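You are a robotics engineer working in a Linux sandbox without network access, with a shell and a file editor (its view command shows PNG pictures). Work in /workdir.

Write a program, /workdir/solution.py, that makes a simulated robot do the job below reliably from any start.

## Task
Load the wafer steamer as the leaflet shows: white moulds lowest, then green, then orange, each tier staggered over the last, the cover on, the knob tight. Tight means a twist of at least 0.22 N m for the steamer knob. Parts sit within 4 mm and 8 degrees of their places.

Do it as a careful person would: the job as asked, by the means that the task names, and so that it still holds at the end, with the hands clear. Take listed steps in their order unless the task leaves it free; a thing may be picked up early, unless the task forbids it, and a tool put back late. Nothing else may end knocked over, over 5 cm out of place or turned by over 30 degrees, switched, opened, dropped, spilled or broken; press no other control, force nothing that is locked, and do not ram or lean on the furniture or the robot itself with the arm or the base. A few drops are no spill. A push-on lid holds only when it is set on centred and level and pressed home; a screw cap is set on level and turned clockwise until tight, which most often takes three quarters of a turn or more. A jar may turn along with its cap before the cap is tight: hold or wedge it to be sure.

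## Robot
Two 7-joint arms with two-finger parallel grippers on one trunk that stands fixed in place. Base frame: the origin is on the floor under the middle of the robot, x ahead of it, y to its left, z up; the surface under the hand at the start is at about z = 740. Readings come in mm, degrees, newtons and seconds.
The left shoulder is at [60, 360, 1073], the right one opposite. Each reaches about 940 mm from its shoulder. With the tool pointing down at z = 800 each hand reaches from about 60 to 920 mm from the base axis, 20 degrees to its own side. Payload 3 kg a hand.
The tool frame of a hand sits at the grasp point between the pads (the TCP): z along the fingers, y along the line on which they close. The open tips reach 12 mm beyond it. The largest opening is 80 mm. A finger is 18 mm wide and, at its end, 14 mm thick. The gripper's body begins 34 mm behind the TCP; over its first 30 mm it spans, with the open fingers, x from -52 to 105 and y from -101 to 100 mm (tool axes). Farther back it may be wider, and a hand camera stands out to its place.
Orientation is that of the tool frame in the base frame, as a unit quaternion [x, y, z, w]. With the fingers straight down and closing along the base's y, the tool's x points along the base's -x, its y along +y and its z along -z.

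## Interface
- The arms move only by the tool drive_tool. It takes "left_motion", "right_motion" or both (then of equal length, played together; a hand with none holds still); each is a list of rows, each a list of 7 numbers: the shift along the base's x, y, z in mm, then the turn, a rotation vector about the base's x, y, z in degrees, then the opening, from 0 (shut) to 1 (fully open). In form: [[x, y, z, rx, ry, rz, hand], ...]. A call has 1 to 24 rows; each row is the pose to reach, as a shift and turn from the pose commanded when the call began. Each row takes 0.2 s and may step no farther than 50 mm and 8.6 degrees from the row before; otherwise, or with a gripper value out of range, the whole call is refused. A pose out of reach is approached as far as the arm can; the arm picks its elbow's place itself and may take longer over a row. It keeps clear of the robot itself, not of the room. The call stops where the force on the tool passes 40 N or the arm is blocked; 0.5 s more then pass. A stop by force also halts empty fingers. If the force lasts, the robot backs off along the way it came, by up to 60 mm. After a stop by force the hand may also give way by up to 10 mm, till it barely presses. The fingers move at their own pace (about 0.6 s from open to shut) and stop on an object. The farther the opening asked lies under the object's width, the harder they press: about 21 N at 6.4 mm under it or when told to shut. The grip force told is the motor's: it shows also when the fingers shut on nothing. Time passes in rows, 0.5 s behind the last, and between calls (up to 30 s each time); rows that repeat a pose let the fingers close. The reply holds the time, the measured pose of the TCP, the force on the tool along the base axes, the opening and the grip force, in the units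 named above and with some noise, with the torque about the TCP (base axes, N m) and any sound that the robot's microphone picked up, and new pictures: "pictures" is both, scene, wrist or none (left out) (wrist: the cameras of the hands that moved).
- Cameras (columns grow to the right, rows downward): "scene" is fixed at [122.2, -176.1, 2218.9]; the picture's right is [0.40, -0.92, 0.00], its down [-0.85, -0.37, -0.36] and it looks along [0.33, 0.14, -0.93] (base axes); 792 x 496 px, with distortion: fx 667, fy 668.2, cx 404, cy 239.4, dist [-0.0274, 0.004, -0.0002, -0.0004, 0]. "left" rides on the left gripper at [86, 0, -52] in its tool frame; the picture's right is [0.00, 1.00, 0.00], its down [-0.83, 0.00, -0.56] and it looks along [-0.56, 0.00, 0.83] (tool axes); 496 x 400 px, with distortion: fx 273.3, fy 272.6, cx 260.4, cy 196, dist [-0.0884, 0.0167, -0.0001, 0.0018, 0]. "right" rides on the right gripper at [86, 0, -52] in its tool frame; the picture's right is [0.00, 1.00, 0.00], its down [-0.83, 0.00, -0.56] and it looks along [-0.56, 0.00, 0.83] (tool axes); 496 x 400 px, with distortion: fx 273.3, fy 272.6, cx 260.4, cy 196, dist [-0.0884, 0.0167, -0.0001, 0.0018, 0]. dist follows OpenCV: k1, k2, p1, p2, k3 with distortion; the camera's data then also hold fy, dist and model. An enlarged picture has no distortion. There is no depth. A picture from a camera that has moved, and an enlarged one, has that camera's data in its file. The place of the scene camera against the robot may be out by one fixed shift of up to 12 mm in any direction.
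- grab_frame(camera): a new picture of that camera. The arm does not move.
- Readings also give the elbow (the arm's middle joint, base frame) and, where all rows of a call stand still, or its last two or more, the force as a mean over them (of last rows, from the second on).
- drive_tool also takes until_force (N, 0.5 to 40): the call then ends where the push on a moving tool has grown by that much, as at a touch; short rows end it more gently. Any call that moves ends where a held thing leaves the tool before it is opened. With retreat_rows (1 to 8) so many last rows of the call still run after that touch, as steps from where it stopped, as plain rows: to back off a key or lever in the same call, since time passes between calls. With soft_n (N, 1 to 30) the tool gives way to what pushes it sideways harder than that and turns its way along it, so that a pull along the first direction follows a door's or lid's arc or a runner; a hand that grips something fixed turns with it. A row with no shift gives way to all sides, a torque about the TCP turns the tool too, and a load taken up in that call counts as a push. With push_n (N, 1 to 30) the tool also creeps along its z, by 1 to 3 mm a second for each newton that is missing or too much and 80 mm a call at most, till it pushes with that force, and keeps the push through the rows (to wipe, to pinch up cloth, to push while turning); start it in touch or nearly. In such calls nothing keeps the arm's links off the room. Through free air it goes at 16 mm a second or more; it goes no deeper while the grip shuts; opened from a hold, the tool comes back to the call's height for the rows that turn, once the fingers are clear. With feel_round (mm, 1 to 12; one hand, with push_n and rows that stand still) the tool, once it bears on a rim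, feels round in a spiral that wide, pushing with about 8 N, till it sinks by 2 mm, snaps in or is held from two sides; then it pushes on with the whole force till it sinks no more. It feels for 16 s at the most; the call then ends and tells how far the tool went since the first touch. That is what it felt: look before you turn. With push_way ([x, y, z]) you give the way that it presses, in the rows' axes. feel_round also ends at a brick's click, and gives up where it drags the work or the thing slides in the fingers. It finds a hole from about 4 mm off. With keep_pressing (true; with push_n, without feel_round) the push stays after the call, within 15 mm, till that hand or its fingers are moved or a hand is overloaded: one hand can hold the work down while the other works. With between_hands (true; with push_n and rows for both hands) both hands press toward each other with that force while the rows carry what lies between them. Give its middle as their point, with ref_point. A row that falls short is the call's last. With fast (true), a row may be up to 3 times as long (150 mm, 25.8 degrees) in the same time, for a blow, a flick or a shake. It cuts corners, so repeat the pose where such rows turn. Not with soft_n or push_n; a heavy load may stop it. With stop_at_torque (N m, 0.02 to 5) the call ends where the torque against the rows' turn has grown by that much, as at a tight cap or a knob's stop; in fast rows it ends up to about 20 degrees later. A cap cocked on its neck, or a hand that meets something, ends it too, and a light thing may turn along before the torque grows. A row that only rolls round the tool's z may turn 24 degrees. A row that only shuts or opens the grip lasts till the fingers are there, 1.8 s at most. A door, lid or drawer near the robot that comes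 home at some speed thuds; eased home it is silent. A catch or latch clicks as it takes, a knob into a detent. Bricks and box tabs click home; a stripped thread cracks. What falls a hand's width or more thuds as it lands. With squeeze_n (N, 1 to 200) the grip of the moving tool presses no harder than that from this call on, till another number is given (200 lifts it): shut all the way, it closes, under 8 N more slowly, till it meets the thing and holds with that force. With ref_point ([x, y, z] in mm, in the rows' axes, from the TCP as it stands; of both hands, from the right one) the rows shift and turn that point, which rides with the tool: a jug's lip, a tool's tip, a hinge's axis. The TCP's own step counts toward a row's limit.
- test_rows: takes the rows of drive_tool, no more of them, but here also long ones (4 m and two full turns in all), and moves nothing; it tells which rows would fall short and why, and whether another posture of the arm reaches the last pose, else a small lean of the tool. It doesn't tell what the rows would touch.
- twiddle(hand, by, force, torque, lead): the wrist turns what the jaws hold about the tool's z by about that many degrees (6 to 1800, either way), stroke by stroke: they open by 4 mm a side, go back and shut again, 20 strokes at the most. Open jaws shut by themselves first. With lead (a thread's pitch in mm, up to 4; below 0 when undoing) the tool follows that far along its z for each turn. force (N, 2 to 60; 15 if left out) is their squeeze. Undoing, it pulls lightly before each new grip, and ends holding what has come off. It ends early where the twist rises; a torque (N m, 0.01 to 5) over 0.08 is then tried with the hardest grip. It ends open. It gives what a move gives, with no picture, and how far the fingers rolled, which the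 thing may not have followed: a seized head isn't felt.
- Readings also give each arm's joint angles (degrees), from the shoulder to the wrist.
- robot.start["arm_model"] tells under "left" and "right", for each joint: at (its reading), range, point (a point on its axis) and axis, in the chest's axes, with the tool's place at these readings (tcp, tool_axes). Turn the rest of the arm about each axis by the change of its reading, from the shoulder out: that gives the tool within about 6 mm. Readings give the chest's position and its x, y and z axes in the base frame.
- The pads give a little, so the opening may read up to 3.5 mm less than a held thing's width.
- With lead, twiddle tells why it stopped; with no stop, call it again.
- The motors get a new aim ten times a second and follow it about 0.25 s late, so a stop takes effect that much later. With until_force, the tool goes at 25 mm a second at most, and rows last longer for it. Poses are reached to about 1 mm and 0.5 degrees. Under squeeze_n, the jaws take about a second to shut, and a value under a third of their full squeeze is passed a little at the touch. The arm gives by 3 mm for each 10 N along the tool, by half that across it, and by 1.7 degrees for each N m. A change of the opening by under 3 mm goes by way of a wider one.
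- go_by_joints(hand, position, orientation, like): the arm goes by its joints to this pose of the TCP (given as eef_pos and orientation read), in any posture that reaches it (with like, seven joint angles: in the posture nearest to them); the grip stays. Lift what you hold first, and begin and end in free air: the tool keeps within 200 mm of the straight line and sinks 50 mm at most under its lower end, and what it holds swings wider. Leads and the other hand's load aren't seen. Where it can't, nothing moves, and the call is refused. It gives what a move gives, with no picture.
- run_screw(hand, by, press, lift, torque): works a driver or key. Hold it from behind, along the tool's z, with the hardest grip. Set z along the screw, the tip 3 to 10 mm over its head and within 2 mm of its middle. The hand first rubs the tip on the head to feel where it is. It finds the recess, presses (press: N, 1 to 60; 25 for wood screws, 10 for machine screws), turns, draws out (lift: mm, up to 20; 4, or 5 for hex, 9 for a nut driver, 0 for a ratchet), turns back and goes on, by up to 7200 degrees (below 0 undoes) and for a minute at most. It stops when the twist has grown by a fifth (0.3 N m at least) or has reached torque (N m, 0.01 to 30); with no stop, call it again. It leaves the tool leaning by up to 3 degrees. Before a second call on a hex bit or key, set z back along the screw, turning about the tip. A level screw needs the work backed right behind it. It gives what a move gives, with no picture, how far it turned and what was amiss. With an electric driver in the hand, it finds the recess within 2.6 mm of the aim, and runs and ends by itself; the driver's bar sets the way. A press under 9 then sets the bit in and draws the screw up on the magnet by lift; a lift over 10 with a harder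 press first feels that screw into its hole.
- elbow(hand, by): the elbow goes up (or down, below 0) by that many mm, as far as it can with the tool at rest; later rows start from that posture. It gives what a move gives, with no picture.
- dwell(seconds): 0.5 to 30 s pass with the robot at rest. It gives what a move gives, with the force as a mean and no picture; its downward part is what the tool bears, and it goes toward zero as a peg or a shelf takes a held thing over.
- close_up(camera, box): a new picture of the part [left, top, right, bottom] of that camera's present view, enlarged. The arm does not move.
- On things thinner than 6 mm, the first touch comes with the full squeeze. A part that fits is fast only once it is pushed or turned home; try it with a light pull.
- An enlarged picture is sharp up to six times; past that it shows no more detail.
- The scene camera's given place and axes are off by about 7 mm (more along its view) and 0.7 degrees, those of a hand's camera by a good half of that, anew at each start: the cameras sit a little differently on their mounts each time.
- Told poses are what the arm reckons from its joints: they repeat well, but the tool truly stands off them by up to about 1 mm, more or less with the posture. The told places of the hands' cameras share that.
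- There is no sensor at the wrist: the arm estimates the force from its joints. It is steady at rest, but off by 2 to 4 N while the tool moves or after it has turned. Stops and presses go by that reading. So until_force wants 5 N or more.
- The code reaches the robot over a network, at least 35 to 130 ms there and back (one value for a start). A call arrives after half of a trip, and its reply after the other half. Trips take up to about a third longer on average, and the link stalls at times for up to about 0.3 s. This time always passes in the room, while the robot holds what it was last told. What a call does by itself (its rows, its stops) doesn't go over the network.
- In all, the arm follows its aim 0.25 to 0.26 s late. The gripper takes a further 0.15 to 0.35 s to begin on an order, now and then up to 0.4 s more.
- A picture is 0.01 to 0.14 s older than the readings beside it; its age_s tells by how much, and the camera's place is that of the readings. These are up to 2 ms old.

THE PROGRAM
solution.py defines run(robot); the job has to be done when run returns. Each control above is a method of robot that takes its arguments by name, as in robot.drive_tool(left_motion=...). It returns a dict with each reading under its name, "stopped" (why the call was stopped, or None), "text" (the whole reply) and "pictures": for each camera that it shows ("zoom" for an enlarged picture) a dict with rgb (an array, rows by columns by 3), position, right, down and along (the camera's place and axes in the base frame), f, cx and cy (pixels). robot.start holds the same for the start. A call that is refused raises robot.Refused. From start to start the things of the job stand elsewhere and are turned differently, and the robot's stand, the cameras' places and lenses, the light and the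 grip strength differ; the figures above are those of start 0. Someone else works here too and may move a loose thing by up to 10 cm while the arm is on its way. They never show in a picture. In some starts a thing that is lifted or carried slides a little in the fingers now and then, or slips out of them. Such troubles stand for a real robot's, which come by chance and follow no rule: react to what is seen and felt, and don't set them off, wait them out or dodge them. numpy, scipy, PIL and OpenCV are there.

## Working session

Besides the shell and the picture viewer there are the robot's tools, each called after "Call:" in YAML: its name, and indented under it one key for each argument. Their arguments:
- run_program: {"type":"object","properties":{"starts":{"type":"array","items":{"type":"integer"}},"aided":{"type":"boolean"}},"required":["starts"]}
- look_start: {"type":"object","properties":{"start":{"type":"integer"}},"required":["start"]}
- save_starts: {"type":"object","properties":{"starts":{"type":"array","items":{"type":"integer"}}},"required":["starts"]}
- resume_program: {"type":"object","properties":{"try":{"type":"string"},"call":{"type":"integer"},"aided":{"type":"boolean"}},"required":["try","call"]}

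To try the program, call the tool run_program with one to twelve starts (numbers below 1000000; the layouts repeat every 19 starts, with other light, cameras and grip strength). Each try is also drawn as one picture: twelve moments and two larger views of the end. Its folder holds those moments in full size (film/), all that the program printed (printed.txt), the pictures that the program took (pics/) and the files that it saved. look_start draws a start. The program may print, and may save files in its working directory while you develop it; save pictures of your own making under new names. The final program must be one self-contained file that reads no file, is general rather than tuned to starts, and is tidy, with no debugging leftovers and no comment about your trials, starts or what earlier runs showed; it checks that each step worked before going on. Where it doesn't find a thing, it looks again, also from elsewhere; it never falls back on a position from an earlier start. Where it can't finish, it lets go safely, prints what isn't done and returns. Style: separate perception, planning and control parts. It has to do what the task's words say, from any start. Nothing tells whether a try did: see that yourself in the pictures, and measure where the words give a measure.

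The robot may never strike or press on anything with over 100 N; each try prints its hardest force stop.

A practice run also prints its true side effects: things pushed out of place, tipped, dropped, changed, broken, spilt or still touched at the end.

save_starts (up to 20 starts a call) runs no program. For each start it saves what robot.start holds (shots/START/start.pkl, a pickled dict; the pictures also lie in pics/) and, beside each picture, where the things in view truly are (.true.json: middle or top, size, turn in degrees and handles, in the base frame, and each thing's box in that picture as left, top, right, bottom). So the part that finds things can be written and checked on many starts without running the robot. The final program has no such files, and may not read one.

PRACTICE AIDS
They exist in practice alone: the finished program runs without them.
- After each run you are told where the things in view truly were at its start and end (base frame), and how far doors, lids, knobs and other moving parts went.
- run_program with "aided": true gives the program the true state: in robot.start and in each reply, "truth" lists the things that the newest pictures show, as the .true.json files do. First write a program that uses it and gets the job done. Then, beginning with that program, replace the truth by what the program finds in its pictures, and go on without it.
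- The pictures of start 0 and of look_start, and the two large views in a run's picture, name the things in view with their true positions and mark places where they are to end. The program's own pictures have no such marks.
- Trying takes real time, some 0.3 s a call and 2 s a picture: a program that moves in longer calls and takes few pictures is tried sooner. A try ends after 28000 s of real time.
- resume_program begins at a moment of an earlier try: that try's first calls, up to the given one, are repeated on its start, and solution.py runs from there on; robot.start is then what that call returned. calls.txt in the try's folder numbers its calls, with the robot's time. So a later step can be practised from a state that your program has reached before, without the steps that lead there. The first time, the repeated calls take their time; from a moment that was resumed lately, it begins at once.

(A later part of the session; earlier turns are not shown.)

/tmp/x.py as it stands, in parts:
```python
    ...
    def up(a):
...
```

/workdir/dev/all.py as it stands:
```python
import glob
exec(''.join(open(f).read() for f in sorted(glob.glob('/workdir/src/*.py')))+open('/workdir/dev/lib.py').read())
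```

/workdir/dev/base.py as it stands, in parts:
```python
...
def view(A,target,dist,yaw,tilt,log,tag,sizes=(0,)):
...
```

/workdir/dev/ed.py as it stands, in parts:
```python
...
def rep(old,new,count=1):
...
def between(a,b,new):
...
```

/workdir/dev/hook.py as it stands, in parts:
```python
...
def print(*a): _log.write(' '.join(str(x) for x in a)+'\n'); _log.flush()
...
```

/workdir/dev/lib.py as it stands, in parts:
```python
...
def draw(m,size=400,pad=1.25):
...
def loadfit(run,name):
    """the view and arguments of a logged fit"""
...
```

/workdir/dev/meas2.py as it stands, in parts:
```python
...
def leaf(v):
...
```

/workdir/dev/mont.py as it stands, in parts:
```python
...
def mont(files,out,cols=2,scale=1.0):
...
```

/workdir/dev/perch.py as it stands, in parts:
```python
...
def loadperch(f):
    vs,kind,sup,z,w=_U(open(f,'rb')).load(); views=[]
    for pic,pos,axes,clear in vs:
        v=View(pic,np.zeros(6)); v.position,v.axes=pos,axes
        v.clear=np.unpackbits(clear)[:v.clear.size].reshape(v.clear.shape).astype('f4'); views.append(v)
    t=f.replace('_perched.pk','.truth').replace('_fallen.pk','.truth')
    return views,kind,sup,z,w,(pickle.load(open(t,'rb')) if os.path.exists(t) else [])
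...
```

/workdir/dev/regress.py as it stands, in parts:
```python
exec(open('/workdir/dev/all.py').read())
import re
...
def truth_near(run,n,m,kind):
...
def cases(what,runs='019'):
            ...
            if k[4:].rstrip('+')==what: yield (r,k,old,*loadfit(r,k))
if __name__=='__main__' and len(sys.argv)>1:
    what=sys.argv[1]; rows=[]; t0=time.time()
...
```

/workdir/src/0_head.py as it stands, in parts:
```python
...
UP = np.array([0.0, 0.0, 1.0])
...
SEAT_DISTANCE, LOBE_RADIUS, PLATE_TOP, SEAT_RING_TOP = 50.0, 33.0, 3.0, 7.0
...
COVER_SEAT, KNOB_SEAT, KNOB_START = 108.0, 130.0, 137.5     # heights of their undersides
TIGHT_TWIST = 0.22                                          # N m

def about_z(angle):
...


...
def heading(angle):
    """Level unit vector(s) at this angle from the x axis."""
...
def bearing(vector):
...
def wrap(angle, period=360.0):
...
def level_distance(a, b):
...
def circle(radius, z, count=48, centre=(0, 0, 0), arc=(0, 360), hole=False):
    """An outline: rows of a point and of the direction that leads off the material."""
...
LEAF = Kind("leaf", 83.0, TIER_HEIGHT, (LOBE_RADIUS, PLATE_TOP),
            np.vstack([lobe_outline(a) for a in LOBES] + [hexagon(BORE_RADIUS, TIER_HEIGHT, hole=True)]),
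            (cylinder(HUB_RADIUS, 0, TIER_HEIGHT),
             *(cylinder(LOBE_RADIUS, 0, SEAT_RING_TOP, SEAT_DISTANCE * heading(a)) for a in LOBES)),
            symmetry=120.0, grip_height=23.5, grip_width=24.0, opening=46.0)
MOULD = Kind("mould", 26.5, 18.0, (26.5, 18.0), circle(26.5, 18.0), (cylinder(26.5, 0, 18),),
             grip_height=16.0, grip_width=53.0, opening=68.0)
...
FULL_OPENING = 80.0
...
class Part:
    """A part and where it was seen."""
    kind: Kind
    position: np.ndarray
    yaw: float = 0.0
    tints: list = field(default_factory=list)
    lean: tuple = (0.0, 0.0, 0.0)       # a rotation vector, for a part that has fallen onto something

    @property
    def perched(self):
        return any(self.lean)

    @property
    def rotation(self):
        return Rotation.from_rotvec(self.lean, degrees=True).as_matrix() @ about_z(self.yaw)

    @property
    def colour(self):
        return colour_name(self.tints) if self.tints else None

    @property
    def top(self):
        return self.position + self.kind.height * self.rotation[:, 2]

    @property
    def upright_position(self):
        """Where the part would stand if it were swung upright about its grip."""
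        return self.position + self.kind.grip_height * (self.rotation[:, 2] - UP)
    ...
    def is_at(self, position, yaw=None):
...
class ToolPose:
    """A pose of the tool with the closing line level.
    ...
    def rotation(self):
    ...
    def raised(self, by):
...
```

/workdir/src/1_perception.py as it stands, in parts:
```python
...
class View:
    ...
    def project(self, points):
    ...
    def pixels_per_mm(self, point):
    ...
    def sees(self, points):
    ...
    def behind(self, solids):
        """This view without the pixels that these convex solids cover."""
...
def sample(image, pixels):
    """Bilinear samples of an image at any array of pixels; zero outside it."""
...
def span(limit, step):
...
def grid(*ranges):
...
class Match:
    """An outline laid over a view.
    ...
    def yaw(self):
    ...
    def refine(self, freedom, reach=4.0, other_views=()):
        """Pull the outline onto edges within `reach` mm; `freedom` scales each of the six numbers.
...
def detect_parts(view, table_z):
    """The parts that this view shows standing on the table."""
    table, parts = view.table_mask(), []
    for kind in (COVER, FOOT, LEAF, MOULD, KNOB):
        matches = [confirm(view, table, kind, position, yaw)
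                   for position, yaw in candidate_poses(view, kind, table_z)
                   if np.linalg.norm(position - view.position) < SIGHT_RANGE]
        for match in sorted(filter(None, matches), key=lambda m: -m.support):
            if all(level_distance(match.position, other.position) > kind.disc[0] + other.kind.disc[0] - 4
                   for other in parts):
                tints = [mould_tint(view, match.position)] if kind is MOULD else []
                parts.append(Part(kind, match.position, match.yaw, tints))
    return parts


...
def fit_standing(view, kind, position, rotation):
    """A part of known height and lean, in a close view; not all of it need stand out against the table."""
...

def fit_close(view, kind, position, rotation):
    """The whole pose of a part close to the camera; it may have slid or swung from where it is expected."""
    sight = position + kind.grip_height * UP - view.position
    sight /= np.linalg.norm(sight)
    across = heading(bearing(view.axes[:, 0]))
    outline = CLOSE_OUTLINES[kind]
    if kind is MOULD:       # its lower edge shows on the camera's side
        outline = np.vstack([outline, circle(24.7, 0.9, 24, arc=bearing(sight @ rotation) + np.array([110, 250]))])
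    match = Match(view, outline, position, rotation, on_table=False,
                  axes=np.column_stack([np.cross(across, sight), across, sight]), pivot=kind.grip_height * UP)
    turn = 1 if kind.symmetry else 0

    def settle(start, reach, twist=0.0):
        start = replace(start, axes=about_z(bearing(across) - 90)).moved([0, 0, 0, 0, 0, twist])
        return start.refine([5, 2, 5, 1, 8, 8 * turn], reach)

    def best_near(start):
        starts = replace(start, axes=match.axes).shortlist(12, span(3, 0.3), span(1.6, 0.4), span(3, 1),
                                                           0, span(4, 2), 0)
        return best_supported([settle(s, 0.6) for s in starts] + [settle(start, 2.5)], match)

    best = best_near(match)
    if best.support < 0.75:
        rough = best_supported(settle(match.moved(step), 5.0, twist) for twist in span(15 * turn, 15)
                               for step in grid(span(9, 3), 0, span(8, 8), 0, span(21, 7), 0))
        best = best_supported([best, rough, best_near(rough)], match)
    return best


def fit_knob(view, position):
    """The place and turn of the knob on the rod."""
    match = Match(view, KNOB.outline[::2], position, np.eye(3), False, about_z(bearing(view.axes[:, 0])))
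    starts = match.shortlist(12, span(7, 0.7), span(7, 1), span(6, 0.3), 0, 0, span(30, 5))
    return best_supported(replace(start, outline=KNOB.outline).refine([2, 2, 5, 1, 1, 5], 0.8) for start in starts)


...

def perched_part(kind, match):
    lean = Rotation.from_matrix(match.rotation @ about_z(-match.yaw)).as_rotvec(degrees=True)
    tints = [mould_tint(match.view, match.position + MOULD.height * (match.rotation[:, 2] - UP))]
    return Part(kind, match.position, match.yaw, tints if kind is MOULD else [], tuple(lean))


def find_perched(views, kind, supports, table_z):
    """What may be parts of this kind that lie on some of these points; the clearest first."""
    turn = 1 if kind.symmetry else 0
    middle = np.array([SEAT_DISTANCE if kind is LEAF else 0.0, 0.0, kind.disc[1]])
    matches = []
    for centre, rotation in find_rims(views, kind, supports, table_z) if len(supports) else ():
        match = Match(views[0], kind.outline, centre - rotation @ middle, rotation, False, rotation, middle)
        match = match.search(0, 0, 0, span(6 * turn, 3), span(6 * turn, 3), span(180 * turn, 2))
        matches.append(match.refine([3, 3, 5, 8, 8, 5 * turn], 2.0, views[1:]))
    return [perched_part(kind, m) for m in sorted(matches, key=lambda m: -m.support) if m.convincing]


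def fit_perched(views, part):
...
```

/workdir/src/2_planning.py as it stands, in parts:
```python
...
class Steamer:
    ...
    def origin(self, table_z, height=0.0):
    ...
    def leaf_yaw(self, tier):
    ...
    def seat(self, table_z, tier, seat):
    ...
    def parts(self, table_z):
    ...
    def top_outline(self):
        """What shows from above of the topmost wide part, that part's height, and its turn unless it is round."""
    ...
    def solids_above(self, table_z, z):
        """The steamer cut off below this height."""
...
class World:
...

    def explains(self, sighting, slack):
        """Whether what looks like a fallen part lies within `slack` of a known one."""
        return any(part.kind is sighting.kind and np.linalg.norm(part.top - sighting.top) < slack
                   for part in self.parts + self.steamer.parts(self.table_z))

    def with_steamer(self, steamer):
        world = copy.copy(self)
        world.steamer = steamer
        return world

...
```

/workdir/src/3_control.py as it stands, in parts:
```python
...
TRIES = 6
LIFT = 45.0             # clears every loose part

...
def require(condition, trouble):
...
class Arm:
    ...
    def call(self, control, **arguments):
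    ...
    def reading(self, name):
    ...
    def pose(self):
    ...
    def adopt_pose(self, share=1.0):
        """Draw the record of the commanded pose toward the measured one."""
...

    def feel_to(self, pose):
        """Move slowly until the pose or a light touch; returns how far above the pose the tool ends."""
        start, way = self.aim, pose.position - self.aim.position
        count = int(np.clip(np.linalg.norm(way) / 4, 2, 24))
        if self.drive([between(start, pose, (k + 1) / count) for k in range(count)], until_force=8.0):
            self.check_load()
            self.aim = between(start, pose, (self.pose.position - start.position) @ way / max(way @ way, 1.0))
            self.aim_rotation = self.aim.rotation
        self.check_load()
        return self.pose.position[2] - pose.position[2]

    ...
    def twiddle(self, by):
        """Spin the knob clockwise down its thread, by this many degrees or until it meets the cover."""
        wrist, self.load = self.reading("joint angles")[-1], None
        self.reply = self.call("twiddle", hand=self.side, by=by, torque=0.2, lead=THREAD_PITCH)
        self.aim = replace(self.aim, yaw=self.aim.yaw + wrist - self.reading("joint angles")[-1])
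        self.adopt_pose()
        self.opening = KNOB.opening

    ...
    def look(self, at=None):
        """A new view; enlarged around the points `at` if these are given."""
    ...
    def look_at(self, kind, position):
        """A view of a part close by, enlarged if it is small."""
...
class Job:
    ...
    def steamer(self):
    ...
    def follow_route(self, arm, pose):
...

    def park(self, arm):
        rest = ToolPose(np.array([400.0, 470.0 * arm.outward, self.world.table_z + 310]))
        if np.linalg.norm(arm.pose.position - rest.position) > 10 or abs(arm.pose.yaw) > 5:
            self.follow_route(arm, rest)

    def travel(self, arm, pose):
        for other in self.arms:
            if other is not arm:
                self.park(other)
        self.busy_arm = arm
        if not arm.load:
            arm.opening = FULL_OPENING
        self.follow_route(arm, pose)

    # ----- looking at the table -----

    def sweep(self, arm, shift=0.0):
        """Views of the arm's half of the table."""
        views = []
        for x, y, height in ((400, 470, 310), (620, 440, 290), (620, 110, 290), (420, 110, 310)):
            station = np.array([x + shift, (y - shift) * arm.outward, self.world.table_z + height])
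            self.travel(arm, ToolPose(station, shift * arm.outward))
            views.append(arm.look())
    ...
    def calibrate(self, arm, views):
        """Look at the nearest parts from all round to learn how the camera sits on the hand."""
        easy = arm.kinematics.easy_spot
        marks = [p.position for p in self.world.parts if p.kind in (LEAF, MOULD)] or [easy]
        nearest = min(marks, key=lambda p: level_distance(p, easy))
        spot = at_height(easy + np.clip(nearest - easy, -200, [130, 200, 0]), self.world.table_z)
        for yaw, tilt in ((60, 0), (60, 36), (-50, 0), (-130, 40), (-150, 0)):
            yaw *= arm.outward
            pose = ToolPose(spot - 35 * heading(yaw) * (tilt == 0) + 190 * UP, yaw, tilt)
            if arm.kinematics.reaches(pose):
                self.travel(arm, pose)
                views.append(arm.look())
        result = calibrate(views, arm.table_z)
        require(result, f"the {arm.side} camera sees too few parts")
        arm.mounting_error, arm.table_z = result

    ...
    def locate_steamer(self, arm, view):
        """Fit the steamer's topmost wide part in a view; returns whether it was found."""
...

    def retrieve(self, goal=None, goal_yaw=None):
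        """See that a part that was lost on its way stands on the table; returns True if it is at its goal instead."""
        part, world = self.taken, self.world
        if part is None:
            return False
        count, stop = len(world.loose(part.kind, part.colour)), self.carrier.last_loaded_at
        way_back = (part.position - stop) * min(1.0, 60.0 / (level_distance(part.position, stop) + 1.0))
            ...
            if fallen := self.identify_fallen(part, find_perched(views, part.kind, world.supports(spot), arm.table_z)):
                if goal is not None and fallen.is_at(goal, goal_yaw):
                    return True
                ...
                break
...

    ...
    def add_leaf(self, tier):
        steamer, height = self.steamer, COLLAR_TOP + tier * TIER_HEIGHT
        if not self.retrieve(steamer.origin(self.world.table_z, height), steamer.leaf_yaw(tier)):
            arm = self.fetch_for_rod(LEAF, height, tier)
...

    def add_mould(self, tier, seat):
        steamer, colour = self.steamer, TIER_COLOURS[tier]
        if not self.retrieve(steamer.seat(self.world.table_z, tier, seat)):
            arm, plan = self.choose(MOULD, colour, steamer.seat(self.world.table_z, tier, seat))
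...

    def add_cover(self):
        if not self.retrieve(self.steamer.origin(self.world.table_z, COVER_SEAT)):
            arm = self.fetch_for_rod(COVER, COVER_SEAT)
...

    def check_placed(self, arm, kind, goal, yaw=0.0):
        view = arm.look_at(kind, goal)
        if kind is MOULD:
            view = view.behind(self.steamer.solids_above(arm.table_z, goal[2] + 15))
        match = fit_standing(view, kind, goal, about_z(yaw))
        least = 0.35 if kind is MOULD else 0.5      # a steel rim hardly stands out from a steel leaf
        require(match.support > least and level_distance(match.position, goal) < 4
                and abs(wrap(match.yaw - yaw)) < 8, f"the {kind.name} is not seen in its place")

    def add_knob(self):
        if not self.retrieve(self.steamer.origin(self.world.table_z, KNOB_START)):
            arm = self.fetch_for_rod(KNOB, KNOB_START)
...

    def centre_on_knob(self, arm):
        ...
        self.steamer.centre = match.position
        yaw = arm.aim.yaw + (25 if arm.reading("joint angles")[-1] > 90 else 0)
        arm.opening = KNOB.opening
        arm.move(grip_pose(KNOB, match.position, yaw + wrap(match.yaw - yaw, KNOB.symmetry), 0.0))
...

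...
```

View /tmp/m.png

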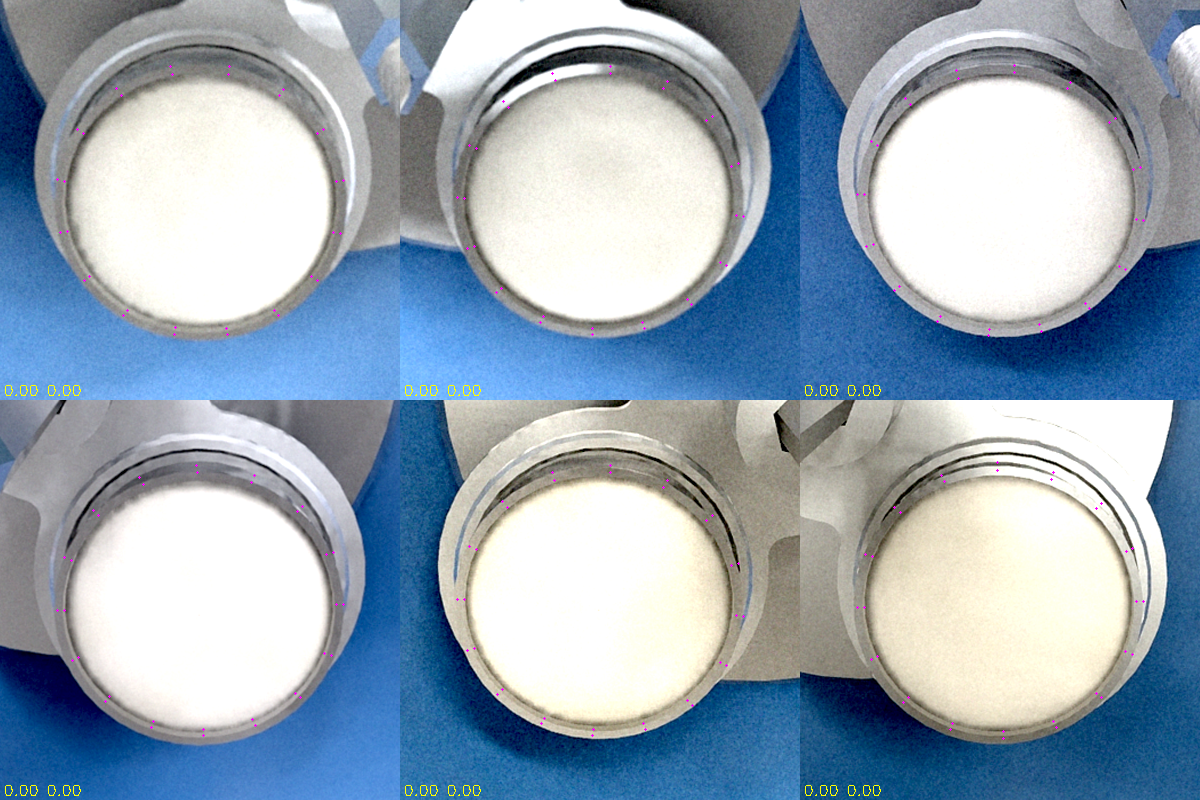

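```bash
cd /workdir && python3 - <<'EOF'
import sys; sys.path.insert(0,'/workdir/dev')
from ed import *
rep('''def fit_close(view, kind, position, rotation):''','''def plain_patch(view, centre, rotation):
    """Walk outward from a point in its plane; returns the offsets at which the first edges are met."""
    step = max(0.25, 0.7 / view.pixels_per_mm(centre))
    offsets = heading(np.arange(0.0, 360.0, 2.5))[:, None] * np.arange(4.0, 34.0, step)[:, None] @ rotation.T
    shades = np.log(sample(view.rgb, view.project(centre + offsets)) + 30)
    change = np.abs(ndimage.gaussian_filter(shades, (1, 1.5, 0), (0, 1, 0), mode=("wrap", "nearest", "nearest")))
    hidden = ~view.sees(centre + offsets)
    ends = (change.mean(axis=-1) > max(THR, 4 * np.median(change))) | hidden
    ends[:, -1] = True
    first = np.arange(len(ends)), ends.argmax(axis=1)
    return offsets[first][~hidden[first]]


def filling_shift(view, position):
    """How far a mould's filling lies from where it would at this place, and the share of its edge that agrees."""
    edge = plain_patch(view, position + FILLING_TOP * UP, np.eye(3))
    circles = grid(span(8, 0.4), span(8, 0.4), FILLING_RADIUS + span(0.8, 0.4))
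    misses = level_distance(edge, circles[:, None]) - circles[:, 2:]
    shares = np.exp(-misses ** 2).sum(axis=1) / max(len(edge), 1)
    return np.hypot(*circles[shares.argmax(), :2]), shares.max()


def fit_close(view, kind, position, rotation):''')
rep("TIGHT_TWIST = 0.22 ","FILLING_RADIUS, FILLING_TOP = 23.8, 17.0\nTIGHT_TWIST = 0.22 ")
EOF
cat > /tmp/p6.py <<'EOF'
exec(open('/workdir/dev/regress.py').read().replace("__main__","x"))
C=[c for p in ('019','022','023') for c in cases('standing',p) if c[4][0] is MOULD and c[4][1][2]>750 and c[3].picture.get('dist') is None]
for r in sorted(glob.glob('/workdir/runs/01[89]*')):
    r=os.path.basename(r)
    for f in glob.glob(f'/workdir/runs/{r}/fits/*seated*.pkl')+glob.glob(f'/workdir/runs/{r}/fits/*mould*.pkl'):
        v,a=loadfit(r,os.path.basename(f)[:-4]); C.append((r,os.path.basename(f),None,v,[MOULD,[x for x in a if isinstance(x,np.ndarray)][0]]))
print(len(C))
for THR in (.004,.007,.011):
    out=[]
    for r,k,old,v,a in C:
        e=plain_patch(v,a[1]+17*UP,np.eye(3)); out.append((*filling_shift(v,a[1]),np.median(np.linalg.norm(e,axis=1)),*filling_shift(v,a[1]+[4,3,0])))
    out=np.array(out); print(THR,np.percentile(out,[0,5,50,95,100],axis=0).T)
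    print([(C[i][0][2:],C[i][1][:3]) for i in np.argsort(out[:,1])[:5]])
EOF
python3 /tmp/p6.py; ls runs/019_start3/fits | sed 's/^[0-9]*//' | sort | uniq -c
```

```text
126
0.004 [[ 0.    0.    0.8   1.75  6.62]
 [ 0.39  0.5   0.79  0.93  0.95]
 [21.75 22.   22.5  22.94 23.88]
 [ 3.77  4.25  5.22  6.07  6.62]
 [ 0.4   0.5   0.82  0.95  0.96]]
[('2_start4', '005'), ('3_start2', '033'), ('9_start1', '035'), ('9_start1', '035'), ('9_start2', '033')]
0.007 [[ 0.    0.    0.8   1.75  6.62]
 [ 0.39  0.5   0.79  0.93  0.95]
 [21.75 22.   22.5  22.94 23.88]
 [ 3.77  4.25  5.22  6.07  6.62]
 [ 0.4   0.5   0.82  0.95  0.96]]
[('2_start4', '005'), ('3_start2', '033'), ('9_start2', '033'), ('9_start2', '033'), ('9_start1', '035')]
0.011 [[ 0.    0.    0.8   1.6   6.62]
 [ 0.39  0.59  0.85  0.94  0.95]
 [22.   22.25 22.75 23.   23.88]
 [ 3.77  4.25  5.12  5.95  6.62]
 [ 0.4   0.65  0.84  0.95  0.96]]
[('2_start4', '005'), ('9_start6', '034'), ('9_start6', '034'), ('9_start6', '081'), ('9_start6', '081')]
    110 .truth
     30 _close.jpg
     30 _close.pkl
     10 _knob.jpg
     10 _knob.pkl
      1 _level+.jpg
      1 _level+.pkl
     20 _level.jpg
     20 _level.pkl
      7 _rod.jpg
      7 _rod.pkl
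      9 _seated_mould.jpg
      9 _seated_mould.pkl
     16 _standing.jpg
     16 _standing.pkl
```

```bash
cd /workdir && sed -i 's/FILLING_RADIUS, FILLING_TOP = 23.8, 17.0/FILLING_RADIUS, FILLING_TOP = 22.8, 17.0/' src/0_head.py && sed -i 's/(.004,.007,.011)/(.009,.012,.016)/; s/(.019.,.022.,.023.)/("019","023")/' /tmp/p6.py && cat >> /tmp/p6.py <<'EOF'
THR=.012; ims=[]
for i in list(np.argsort(out[:,1])[:8:2])+list(np.argsort(-out[:,0])[:4:2]):
    r,k,old,v,a=C[i]; e=plain_patch(v,a[1]+17*UP,np.eye(3)); s=filling_shift(v,a[1])
    ims.append(draw(Match(v,np.hstack([e,e]),a[1]+17*UP,np.eye(3),support=s[0],visible=s[1]),330,1.5))
mont(ims,'/tmp/m.png',3)
EOF
python3 /tmp/p6.py; ls runs/022_start4/pics | head -4
```

```text
125
0.009 [[ 0.    0.    0.8   1.44  1.65]
 [ 0.65  0.77  0.93  0.95  0.96]
 [21.75 22.25 22.5  22.75 23.  ]
 [ 3.77  4.25  5.01  5.95  6.26]
 [ 0.78  0.84  0.92  0.96  0.98]]
[('9_start6', '081'), ('9_start6', '081'), ('9_start1', '085'), ('9_start1', '085'), ('3_start2', '033')]
0.012 [[ 0.    0.    0.8   1.44  1.79]
 [ 0.71  0.83  0.94  0.97  0.97]
 [22.25 22.5  22.75 23.   23.  ]
 [ 3.58  4.25  4.88  5.95  6.25]
 [ 0.82  0.89  0.93  0.96  0.98]]
[('9_start1', '085'), ('9_start1', '085'), ('9_start6', '081'), ('9_start6', '081'), ('3_start8', '078')]
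0.016 [[ 0.    0.    0.8   1.44  1.79]
 [ 0.82  0.89  0.94  0.97  0.98]
 [22.5  22.5  22.75 23.   23.25]
 [ 3.58  4.02  4.88  5.75  6.11]
 [ 0.8   0.9   0.94  0.97  0.98]]
[('3_start8', '078'), ('3_start2', '102'), ('9_start4', '083'), ('9_start4', '083'), ('3_start2', '115')]
081_left.json
081_left.png
083_left.json
083_left.png
```

View /tmp/m.png

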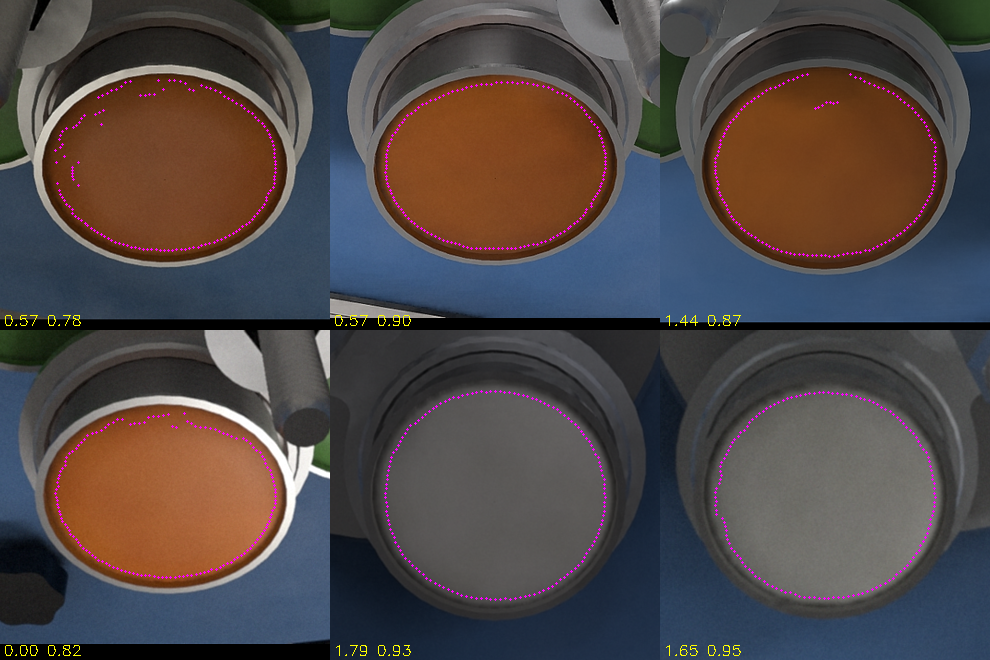

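```bash
cd /workdir && cat > /tmp/p7.py <<'EOF'
s=open('/tmp/p6.py').read(); exec(s[:s.index('for THR')]); THR=.015
for FILLING_TOP in (15.5,16,16.5,17):
    out=np.array([filling_shift(v,a[1]) for r,k,old,v,a in C]); print(FILLING_TOP,np.percentile(out[:,0],[50,95,100]),out[:,0].mean())
b=[sample(v.rgb,v.project(a[1]+17*UP)[None])[0].min() for r,k,old,v,a in C]; print(np.sort(b)[-12:])
v,a=loadfit('022_start4','005_standing'); ims=[v.rgb[...,::-1].astype('u1'),cv2.imread('/workdir/runs/022_start4/fits/005_standing.jpg')]
for i in np.argsort(b)[-1:]:
    r,k,old,v,a=C[i]; e=plain_patch(v,a[1]+17*UP,np.eye(3)); s=filling_shift(v,a[1])
    ims.append(draw(Match(v,np.hstack([e,e]),a[1]+17*UP,np.eye(3),support=s[0],visible=s[1]),400,1.5))
mont(ims,'/tmp/m.png',3,.7)
EOF
python3 /tmp/p7.py
```

```text
125
15.5 [1.26 2.15 2.83] 1.287651128326496
16 [1.13 1.77 2.43] 1.063646732203964
16.5 [0.8  1.65 1.79] 0.8582847737893469
17 [0.8  1.44 1.79] 0.7241638057329309
[137.87 141.59 142.34 142.34 151.95 151.95 154.88 154.88 156.27 156.27 201.27 201.27]
```

View /tmp/m.png

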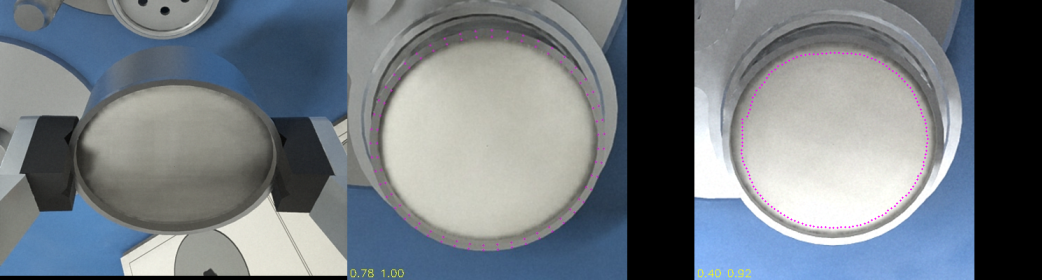

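```bash
cd /workdir && python3 - <<'EOF'
import sys; sys.path.insert(0,'/workdir/dev')
from ed import *
rep("max(THR, 4 *","max(0.015, 4 *")
rep("22.8, 17.0","22.8, 17.3")
EOF
cat > /tmp/p8.py <<'EOF'
exec(open('/workdir/dev/regress.py').read().replace("__main__","x"))
C=[c for p in ('019','023') for c in cases('close',p) if c[4][0] is MOULD]
print(np.percentile([c[2][3] for c in C],[0,5,25,50]))
src=open('/workdir/src/1_perception.py').read(); f=src[src.index('def fit_close'):src.index('def fit_knob')]
exec(f.replace('def fit_close','def fit2').replace("np.array([110, 250]))","np.array([110, 250])), circle(25.05,16.0,24,arc=bearing(sight @ rotation)+np.array([-60,60]),hole=True)"))
for r,k,old,v,a in C:
    if old[3]>.83: continue
    m=fit_close(v,*a); m2=fit2(v,*a)
    v.faintest_edge*=.5; m3=fit2(v,*a)
    print(r[2:],k,*[f'{x.support:.2f} {x.position-a[1]} {filling_shift(v,x.position)[0]:.1f}|' for x in (m,m2,m3)],truth_near(r,k[:3],m,MOULD))
EOF
python3 /tmp/p8.py
```

```text
[0.65 0.77 0.85 0.89]
9_start1 034_close 0.84 [ 0.14 -0.35 -0.09] 0.6| 0.80 [ 0.15 -0.37 -0.11] 0.6| 0.84 [ 0.15 -0.37 -0.1 ] 0.6| [ 0.55 -0.73  0.04]
9_start1 037_close 0.83 [ 0.21 -1.14  0.88] 0.4| 0.79 [ 0.21 -1.14  0.89] 0.4| 0.87 [ 0.21 -1.12  0.87] 0.4| [ 0.66 -0.56  0.66]
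9_start2 030_close 0.82 [-0.71  0.38  0.83] 0.6| 0.81 [-0.72  0.39  0.83] 0.6| 0.86 [-0.7   0.36  0.81] 0.6| [-0.62 -0.15 -0.09]
9_start2 035_close 0.72 [ 0.02 -1.29  2.02] 0.4| 0.65 [ 0.03 -1.27  2.  ] 0.4| 0.76 [-0.03 -1.2   1.95] 0.4| [-0.33 -1.9   1.39]
9_start2 037_close 0.72 [-1.04  0.14 -0.03] 0.6| 0.62 [-1.03  0.15 -0.06] 0.6| 0.67 [-1.05  0.16 -0.08] 0.6| [-1.01 -1.06  1.72]
9_start2 040_close 0.68 [-0.99 -1.15  1.72] 0.6| 0.70 [-1.01 -1.09  1.69] 0.6| 0.79 [-1.02 -1.04  1.65] 0.6| [-0.68 -1.42  1.6 ]
9_start3 034_close 0.80 [ 0.14 -0.26 -0.12] 0.6| 0.83 [ 0.16 -0.27 -0.12] 0.6| 0.89 [ 0.16 -0.28 -0.12] 0.6| [ 0.29 -0.09 -1.  ]
9_start3 039_close 0.80 [-0.59 -0.21  0.81] 1.3| 0.77 [-0.58 -0.2   0.81] 1.3| 0.85 [-0.55 -0.19  0.79] 1.3| [-0.13 -0.15  0.04]
9_start3 041_close 0.82 [ 0.18 -0.1   0.07] 0.9| 0.77 [ 0.19 -0.12  0.07] 0.9| 0.81 [ 0.2  -0.09  0.04] 0.9| [-0.1  -0.67 -0.21]
9_start3 065_close 0.82 [ 0.71 -0.53 -0.  ] 0.4| 0.73 [ 0.15 -2.2   1.72] 8.6| 0.75 [ 0.01 -2.17  1.75] 8.6| [0.22 0.09 0.35]
9_start3 067_close 0.76 [-0.46  0.79 -0.11] 0.9| 0.73 [-0.98 -0.21  0.37] 1.8| 0.76 [-1.05 -0.4   0.39] 1.8| [-0.34  0.41 -0.12]
9_start5 042_close 0.83 [-0.23  0.52  0.37] 0.6| 0.79 [-0.23  0.51  0.36] 0.6| 0.84 [-0.22  0.52  0.37] 0.6| [-0.99  0.78 -0.66]
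9_start6 036_close 0.81 [-0.53  0.3   1.01] 0.4| 0.76 [-0.53  0.3   1.01] 0.4| 0.85 [-0.5  0.3  1. ] 0.4| [-0.8  -0.58 -0.24]
9_start6 038_close 0.75 [0.33 0.3  0.13] 0.8| 0.70 [0.33 0.3  0.13] 0.8| 0.76 [0.34 0.31 0.12] 0.8| [-0.48 -0.46  0.17]
9_start6 041_close 0.82 [-1.63  0.46  0.87] 0.8| 0.77 [-1.58  0.49  0.83] 0.8| 0.80 [-1.62  0.46  0.87] 0.8| [-0.53  1.32  1.13]
9_start6 052_close 0.75 [ 0.   -0.2   1.02] 0.4| 0.85 [ 0.02 -0.19  1.04] 0.4| 0.89 [ 0.02 -0.18  1.04] 0.4| [-0.14 -0.8  -0.13]
3_start2 030_close 0.81 [-0.6   0.24  0.59] 0.6| 0.76 [-0.62  0.26  0.61] 0.6| 0.81 [-0.61  0.25  0.6 ] 0.6| [-0.44  0.14 -0.63]
3_start2 035_close 0.68 [-0.52 -1.41  1.8 ] 0.4| 0.64 [-0.51 -1.39  1.81] 0.4| 0.76 [-0.58 -1.25  1.69] 0.4| [-0.53 -1.22  1.21]
3_start2 037_close 0.78 [ 0.65 -0.74  1.62] 0.6| 0.67 [-0.83  0.21 -0.15] 0.6| 0.71 [-0.85  0.22 -0.18] 0.6| [ 1.51 -1.95  3.32]
3_start2 051_close 0.67 [-0.15 -0.96  1.41] 0.4| 0.66 [-0.15 -0.94  1.41] 0.4| 0.77 [-0.16 -0.85  1.35] 0.4| [-0.68 -1.19  0.62]
3_start2 110_close 0.83 [-1.14 -1.05 -0.66] 4.3| 0.74 [-1.19 -1.01 -0.59] 4.8| 0.76 [-1.19 -1.02 -0.59] 4.8| [ 0.26 -0.79  0.87]
3_start6 028_close 0.78 [-0.34 -0.72  1.15] 0.8| 0.76 [-0.33 -0.72  1.15] 0.8| 0.85 [-0.35 -0.72  1.16] 0.8| [-1.15 -0.59 -0.03]
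3_start6 030_close 0.81 [-0.3   0.2  -0.08] 0.8| 0.72 [-0.34  0.2  -0.05] 0.8| 0.78 [-0.38  0.19 -0.02] 0.8| [-1.24 -1.08  0.69]
3_start8 028_close 0.71 [0.31 0.58 0.66] 0.6| 0.67 [0.35 0.59 0.67] 0.6| 0.75 [0.28 0.6  0.63] 0.6| [-0.39  0.68  0.94]
3_start8 033_close 0.78 [-1.45  0.17  0.45] 0.6| 0.80 [-1.44  0.18  0.45] 0.6| 0.85 [-1.46  0.15  0.47] 0.6| [-0.96  0.88  1.33]
3_start8 035_close 0.79 [0.22 0.24 0.09] 0.6| 0.81 [0.22 0.26 0.09] 0.6| 0.85 [0.23 0.26 0.08] 0.6| [-0.81 -0.02  1.33]
3_start8 038_close 0.81 [-0.54  0.72  0.89] 0.9| 0.82 [-0.53  0.71  0.9 ] 0.9| 0.91 [-0.51  0.7   0.88] 0.9| [-1.16  0.58  1.07]
3_start8 040_close 0.81 [-0.89  0.09 -0.17] 0.6| 0.78 [-0.89  0.08 -0.17] 0.6| 0.85 [-0.89  0.07 -0.19] 0.6| [-0.97  1.08  1.  ]
3_start8 049_close 0.83 [-0.85  0.5   0.44] 0.8| 0.85 [-0.81  0.52  0.44] 0.9| 0.91 [-0.81  0.51  0.44] 0.9| [-1.04  0.61  1.42]
3_start8 054_close 0.82 [-0.68  0.43  0.61] 0.9| 0.85 [-0.66  0.44  0.63] 0.9| 0.91 [-0.61  0.48  0.58] 0.9| [-1.71  0.66  1.29]
3_start8 080_close 0.77 [-3.01  1.3  -1.99] 6.3| 0.77 [ 1.68 -0.24  0.89] 2.9| 0.77 [ 1.67 -0.23  0.89] 2.9| [-3.63  1.22 -1.81]
3_start8 082_close 0.80 [ 3.58 -1.05  2.06] 1.6| 0.67 [-0.33  0.21  1.36] 2.0| 0.69 [-0.71  0.36  1.31] 2.0| [-0.37  0.47  0.13]
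```

```bash
cd /workdir && python3 - <<'EOF'
import sys; sys.path.insert(0,'/workdir/dev')
from ed import *
rep('''        return start.refine([5, 2, 5, 1, 8, 8 * turn], reach)
''','''        return weigh_filling(kind, start.refine([5, 2, 5, 1, 8, 8 * turn], reach))
''')
rep('''def fit_close(view, kind, position, rotation):''','''def weigh_filling(kind, match):
    """A mould's match, with the edge of its filling counted in: the rim's own edges are easily mixed up."""
    if kind is not MOULD:
        return match
    edge = plain_patch(match.view, match.position + FILLING_TOP * match.rotation[:, 2], match.rotation)
    share = np.exp(-(np.linalg.norm(edge, axis=1) - FILLING_RADIUS) ** 2).sum() / max(len(edge), 1)
    return replace(match, support=0.7 * match.support + 0.3 * share)


def fit_close(view, kind, position, rotation):''')
EOF
cat > /tmp/p8.py <<'EOF'
exec(open('/workdir/dev/regress.py').read().replace("__main__","x"))
C=[c for p in ('019','023') for c in cases('close',p) if c[4][0] is MOULD]
t0=time.time(); ims=[]; S=[]
for r,k,old,v,a in C:
    m=fit_close(v,*a); e=truth_near(r,k[:3],m,MOULD); S.append(m.support)
    if np.linalg.norm(m.position-old[0])>.4 or np.linalg.norm(e)>2.6 or m.support<.68:
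        print(r[2:],k,f'{old[3]:.2f}->{m.support:.2f} moved {m.position-old[0]} err',e,round(m.lean,1))
        p=plain_patch(v,m.position+FILLING_TOP*m.rotation[:,2],m.rotation)@m.rotation+FILLING_TOP*UP
        ims.append(draw(replace(m,outline=np.vstack([m.outline,np.hstack([p,p])])),330))
print(len(C),(time.time()-t0)/len(C),np.percentile(S,[0,5,25,50])); mont(ims[:8],'/tmp/m.png',4)
EOF
python3 /tmp/p8.py
```

```text
9_start2 035_close 0.68->0.67 moved [ 0.01 -0.04  0.04] err [-0.33 -1.9   1.39] 0.1
9_start2 037_close 0.75->0.65 moved [-1.37  0.86 -1.63] err [-1.01 -1.06  1.72] 0.5
9_start2 040_close 0.65->0.64 moved [ 0.06 -0.12  0.1 ] err [-0.68 -1.42  1.6 ] 0.2
9_start3 067_close 0.77->0.65 moved [ 0.13  0.19 -0.01] err [-0.35  0.39 -0.12] 0.4
3_start2 035_close 0.68->0.64 moved [0. 0. 0.] err [-0.53 -1.22  1.21] 0.2
3_start2 037_close 0.78->0.69 moved [-1.49  0.95 -1.78] err [-0.03 -0.97  1.54] 0.5
3_start2 051_close 0.67->0.63 moved [0. 0. 0.] err [-0.68 -1.19  0.62] 0.1
3_start8 028_close 0.71->0.66 moved [ 0.  0. -0.] err [-0.39  0.68  0.94] 0.0
3_start8 080_close 0.77->0.56 moved [ 4.35 -1.48  2.76] err [ 0.65 -0.23  0.95] 0.1
3_start8 082_close 0.80->0.64 moved [0. 0. 0.] err [-0.37  0.47  0.13] 0.3
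159 0.5507054943708504 [0.56 0.67 0.76 0.79]
```

View /tmp/m.png

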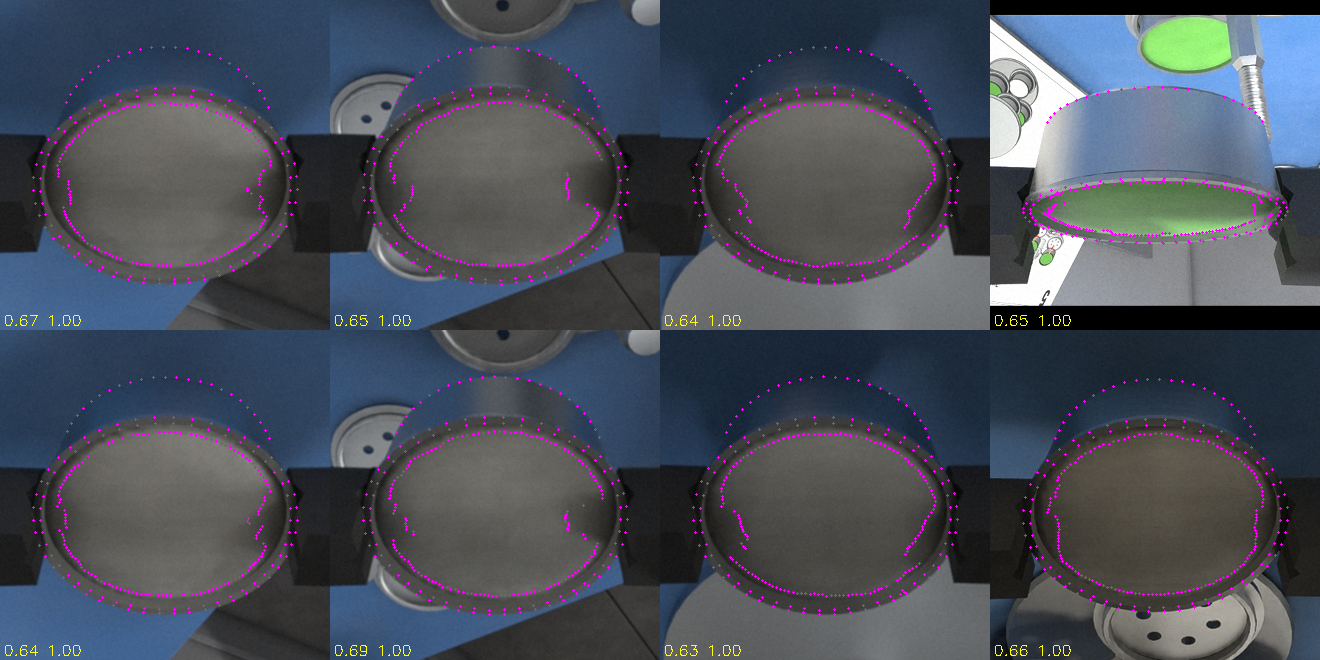

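```bash
cd /workdir && grep -A32 "FIT 38 fit_standing" runs/023_start2/log.txt | grep -v "^  #" | cut -c1-150; cat > /tmp/ed3.py <<'EOF'
import sys; sys.path.insert(0,'/workdir/dev')
from ed import *
rep("support=0.7 * match.support + 0.3 * share)","support=match.support + 0.4 * (share - 0.35))")
between("    def check_placed(","    def add_knob",'''    def check_placed(self, arm, kind, goal, yaw=0.0):
        view = arm.look_at(kind, goal)
        if kind is MOULD:
            shift, share = filling_shift(view.behind(self.steamer.solids_above(arm.table_z, goal[2] + 15)), goal)
            placed = shift < 3.5 and share > 0.6
        else:
            match = fit_standing(view, kind, goal, about_z(yaw))
            placed = match.convincing and level_distance(match.position, goal) < 4 and abs(wrap(match.yaw - yaw)) < 8
        require(placed, f"the {kind.name} is not seen in its place")

''')
# seats and plain faces
rep('''    return [perched_part(kind, m) for m in sorted(matches, key=lambda m: -m.support) if m.convincing]
''','''    return [perched_part(kind, m) for m in sorted(matches, key=lambda m: -m.support)
            if m.convincing and (kind is not MOULD or has_plain_top(m))]
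''')
rep('''def perched_part(kind, match):''','''def has_plain_top(match):
    """Whether this is a mould's rim rather than the ring of an empty seat, which has holes."""
    edge = plain_patch(match.view, match.position + FILLING_TOP * match.rotation[:, 2], match.rotation)
    return (np.linalg.norm(edge, axis=1) < 15).sum() <= 0.3 * len(edge)


def perched_part(kind, match):''')
between("    def explains(self, sighting, slack):","    def with_steamer",'''    def explains(self, sighting, slack):
        """Whether what looks like a fallen part lies within `slack` of a known one, or is the ring of a seat."""
        known = self.parts + self.steamer.parts(self.table_z)
        rings = [lobe + SEAT_RING_TOP * UP for leaf in known if leaf.kind is LEAF for lobe in leaf.lobes]
        return (any(part.kind is sighting.kind and np.linalg.norm(part.top - sighting.top) < slack for part in known)
                or any(np.linalg.norm(ring - sighting.top) < 7 for ring in rings))

''')
# posture
between("    def park(self, arm):","    # ----- looking at the table",'''    def park(self, arm):
        rest = ToolPose(np.array([540.0, 470.0 * arm.outward, self.world.table_z + 310]))
        if np.linalg.norm(arm.pose.position - rest.position) > 10 or abs(arm.pose.yaw) > 5:
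            self.follow_route(arm, rest)
            if arm.elbow_swing > 25:
                arm.right_elbow()

    def travel(self, arm, pose):
        for other in self.arms:
            if other is not arm:
                self.park(other)
        self.busy_arm = arm
        if not arm.load:
            arm.opening = FULL_OPENING
            if arm.elbow_swing > 60:
                self.park(arm)
        self.follow_route(arm, pose)

''')
rep('''    @property
    def held_pose(self):''','''    @property
    def elbow_swing(self):
        """The roll of the upper arm; it creeps up over many moves."""
        return abs(self.reading("joint angles")[2])

    @property
    def wrist_yaw(self):
        """The last joint's share in the tool's yaw."""
        return self.outward * self.reading("joint angles")[-1]

    @property
    def held_pose(self):''')
rep('''    def feel_to(self, pose):''','''    def right_elbow(self):
        """Take up the same pose with the elbow upright."""
        self.reply = self.call("go_by_joints", hand=self.side, position=self.aim.position.tolist(),
                               orientation=Rotation.from_matrix(self.aim.rotation).as_quat().tolist(),
                               like=UPRIGHT_POSTURE)
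        self.adopt_pose()

    def feel_to(self, pose):''')
rep("LIFT = 45.0 ","UPRIGHT_POSTURE = [-10.0, -5.0, 0.0, 130.0, 0.0, 55.0, -10.0]\nLIFT = 45.0 ")
rep('''        wrist, self.load = self.reading("joint angles")[-1], None''','''        before, self.load = self.wrist_yaw, None''')
rep('''yaw=self.aim.yaw + wrist - self.reading("joint angles")[-1])''','''yaw=self.aim.yaw + self.wrist_yaw - before)''')
rep('''        yaw = arm.aim.yaw + (25 if arm.reading("joint angles")[-1] > 90 else 0)
''','''        yaw = arm.aim.yaw + np.clip(arm.wrist_yaw, *sorted(arm.outward * WRIST_EASE)) - arm.wrist_yaw
''')
rep("UPRIGHT_POSTURE = [","WRIST_EASE = np.array([-160.0, 70.0])       # the last joint's range, less room for a stroke\nUPRIGHT_POSTURE = [")
rep('''            self.travel(arm, pose)
            view = arm.look()
            require(self.locate_steamer(arm, view), "the steamer is not seen")''','''            self.travel(arm, pose.raised(steamer.top_outline()[1]))
            view = arm.look()
            require(self.locate_steamer(arm, view), "the steamer is not seen")''')
# places relative to the foot
rep('''    def retrieve(self, goal=None, goal_yaw=None):
        """See that a part that was lost on its way stands on the table; returns True if it is at its goal instead."""''',
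'''    def retrieve(self, place=None, yaw=None):
        """See that a part that was lost on its way stands on the table.

        Returns True if it is at its place instead, which is reckoned from the foot.
        """''')
rep('''                if goal is not None and fallen.is_at(goal, goal_yaw):''','''                if place is not None and fallen.is_at(self.steamer.origin(self.busy_arm.table_z) + place, yaw):''')
rep("self.retrieve(steamer.origin(self.world.table_z, height), steamer.leaf_yaw(tier))","self.retrieve(height * UP, steamer.leaf_yaw(tier))")
rep("self.retrieve(steamer.seat(self.world.table_z, tier, seat))","self.retrieve(steamer.seat(0.0, tier, seat) - steamer.origin(0.0))")
rep("self.retrieve(self.steamer.origin(self.world.table_z, COVER_SEAT))","self.retrieve(COVER_SEAT * UP)")
rep("self.retrieve(self.steamer.origin(self.world.table_z, KNOB_START))","self.retrieve(KNOB_START * UP)")
EOF
python3 /tmp/ed3.py; cat > /tmp/p9.py <<'EOF'
exec(open('/workdir/dev/perch.py').read().replace("__main__","x"))
_h=has_plain_top
def has_plain_top(m): return True
for f in ['021_start4/fits/009','021_start4/fits/024','021_start4/fits/030','021_start4/fits/036','022_start4/fits/087','023_start2/fits/041','023_start6/fits/038','023_start2/fits/106']:
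    views,kind,sup,z,w,t=loadperch('/workdir/runs/'+f+'_perched.pk')
    ps=find_perched(views,kind,sup,z); a=[];b=[]
    for p in ps:
        e=min(np.linalg.norm(p.top-9*p.rotation[:,2]-x['centre']) for x in t if kind.name in x['name'])
        edge=plain_patch(views[0],p.top,p.rotation); s=(np.linalg.norm(edge,axis=1)<15).mean()
        (a if e<7 else b if e>25 else []).append(round(float(s),2))
    print(f,'true',len(a),np.percentile(a,[0,50,100]) if a else '','false',len(b),np.percentile(b,[0,10,50,100]) if b else '')
EOF
python3 /tmp/p9.py
```

```text
  FIT 38 fit_standing [583.05 189.88 760.76] yaw 0.0 lean [-0.02  0.05] sup 0.54 vis 1.00
white mould 2: the mould is not seen in its place
  FIT 40 fit_level [604.05 149.05 757.61] yaw 0.0 lean [0. 0.] sup 0.38 vis 0.88
  FIT 40 fit_level [604.12 149.11 757.61] yaw 0.0 lean [0. 0.] sup 0.37 vis 1.00
  FIT 40 fit_level [604.12 149.11 757.61] yaw 0.0 lean [0. 0.] sup 0.37 vis 1.00
  FIT 41 fit_level [604.57 149.64 757.18] yaw -0.2 lean [0. 0.] sup 0.59 vis 0.91
  FIT 41 fit_level [604.56 149.68 757.18] yaw -0.2 lean [0. 0.] sup 0.61 vis 1.00
  FIT 41 fit_level [604.56 149.68 757.18] yaw -0.2 lean [0. 0.] sup 0.61 vis 1.00
  PERCHED 41 mould 9s [('white', [663.0, 151.0, 739.0], [4.0, -8.0]), ('white', [663.0, 152.0, 738.0], [4.0, -6.0]), ('white', [580.0, 101.0, 738.0], 
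  FALLEN 43 1s [663.5 151.3 739.1] -> [655.87 151.46 759.41] lean 6.0 sup 0.82 vis 1.00
  FALLEN 45 1s [579.92 100.85 737.58] -> [579.5  106.8  744.72] lean 0.3 sup 0.89 vis 1.00
white mould 2: the fallen mould cannot be gripped
021_start4/fits/009 true 15 [0.   0.   0.08] false 23 [0.   0.38 0.47 0.58]
021_start4/fits/024 true 42 [0.   0.   0.39] false 2 [0. 0. 0. 0.]
021_start4/fits/030 true 6 [0. 0. 0.] false 49 [0.   0.41 0.44 0.54]
021_start4/fits/036 true 3 [0.   0.   0.04] false 33 [0.1  0.29 0.46 0.75]
022_start4/fits/087 true 4 [0. 0. 0.] false 6 [0.35 0.41 0.69 0.79]
023_start2/fits/041 true 14 [0.   0.   0.04] false 20 [nan nan nan nan]
023_start6/fits/038 true 22 [0.  0.  0.2] false 14 [0.42 0.44 0.49 0.57]
023_start2/fits/106 true 10 [0.   0.   0.25] false 8 [0.32 0.32 0.5  0.75]/tmp/p9.py:9: RuntimeWarning: Mean of empty slice.
  edge=plain_patch(views[0],p.top,p.rotation); s=(np.linalg.norm(edge,axis=1)<15).mean()
numpy/_core/_methods.py:144: RuntimeWarning: invalid value encountered in scalar divide
  ret = ret.dtype.type(ret / rcount)
```

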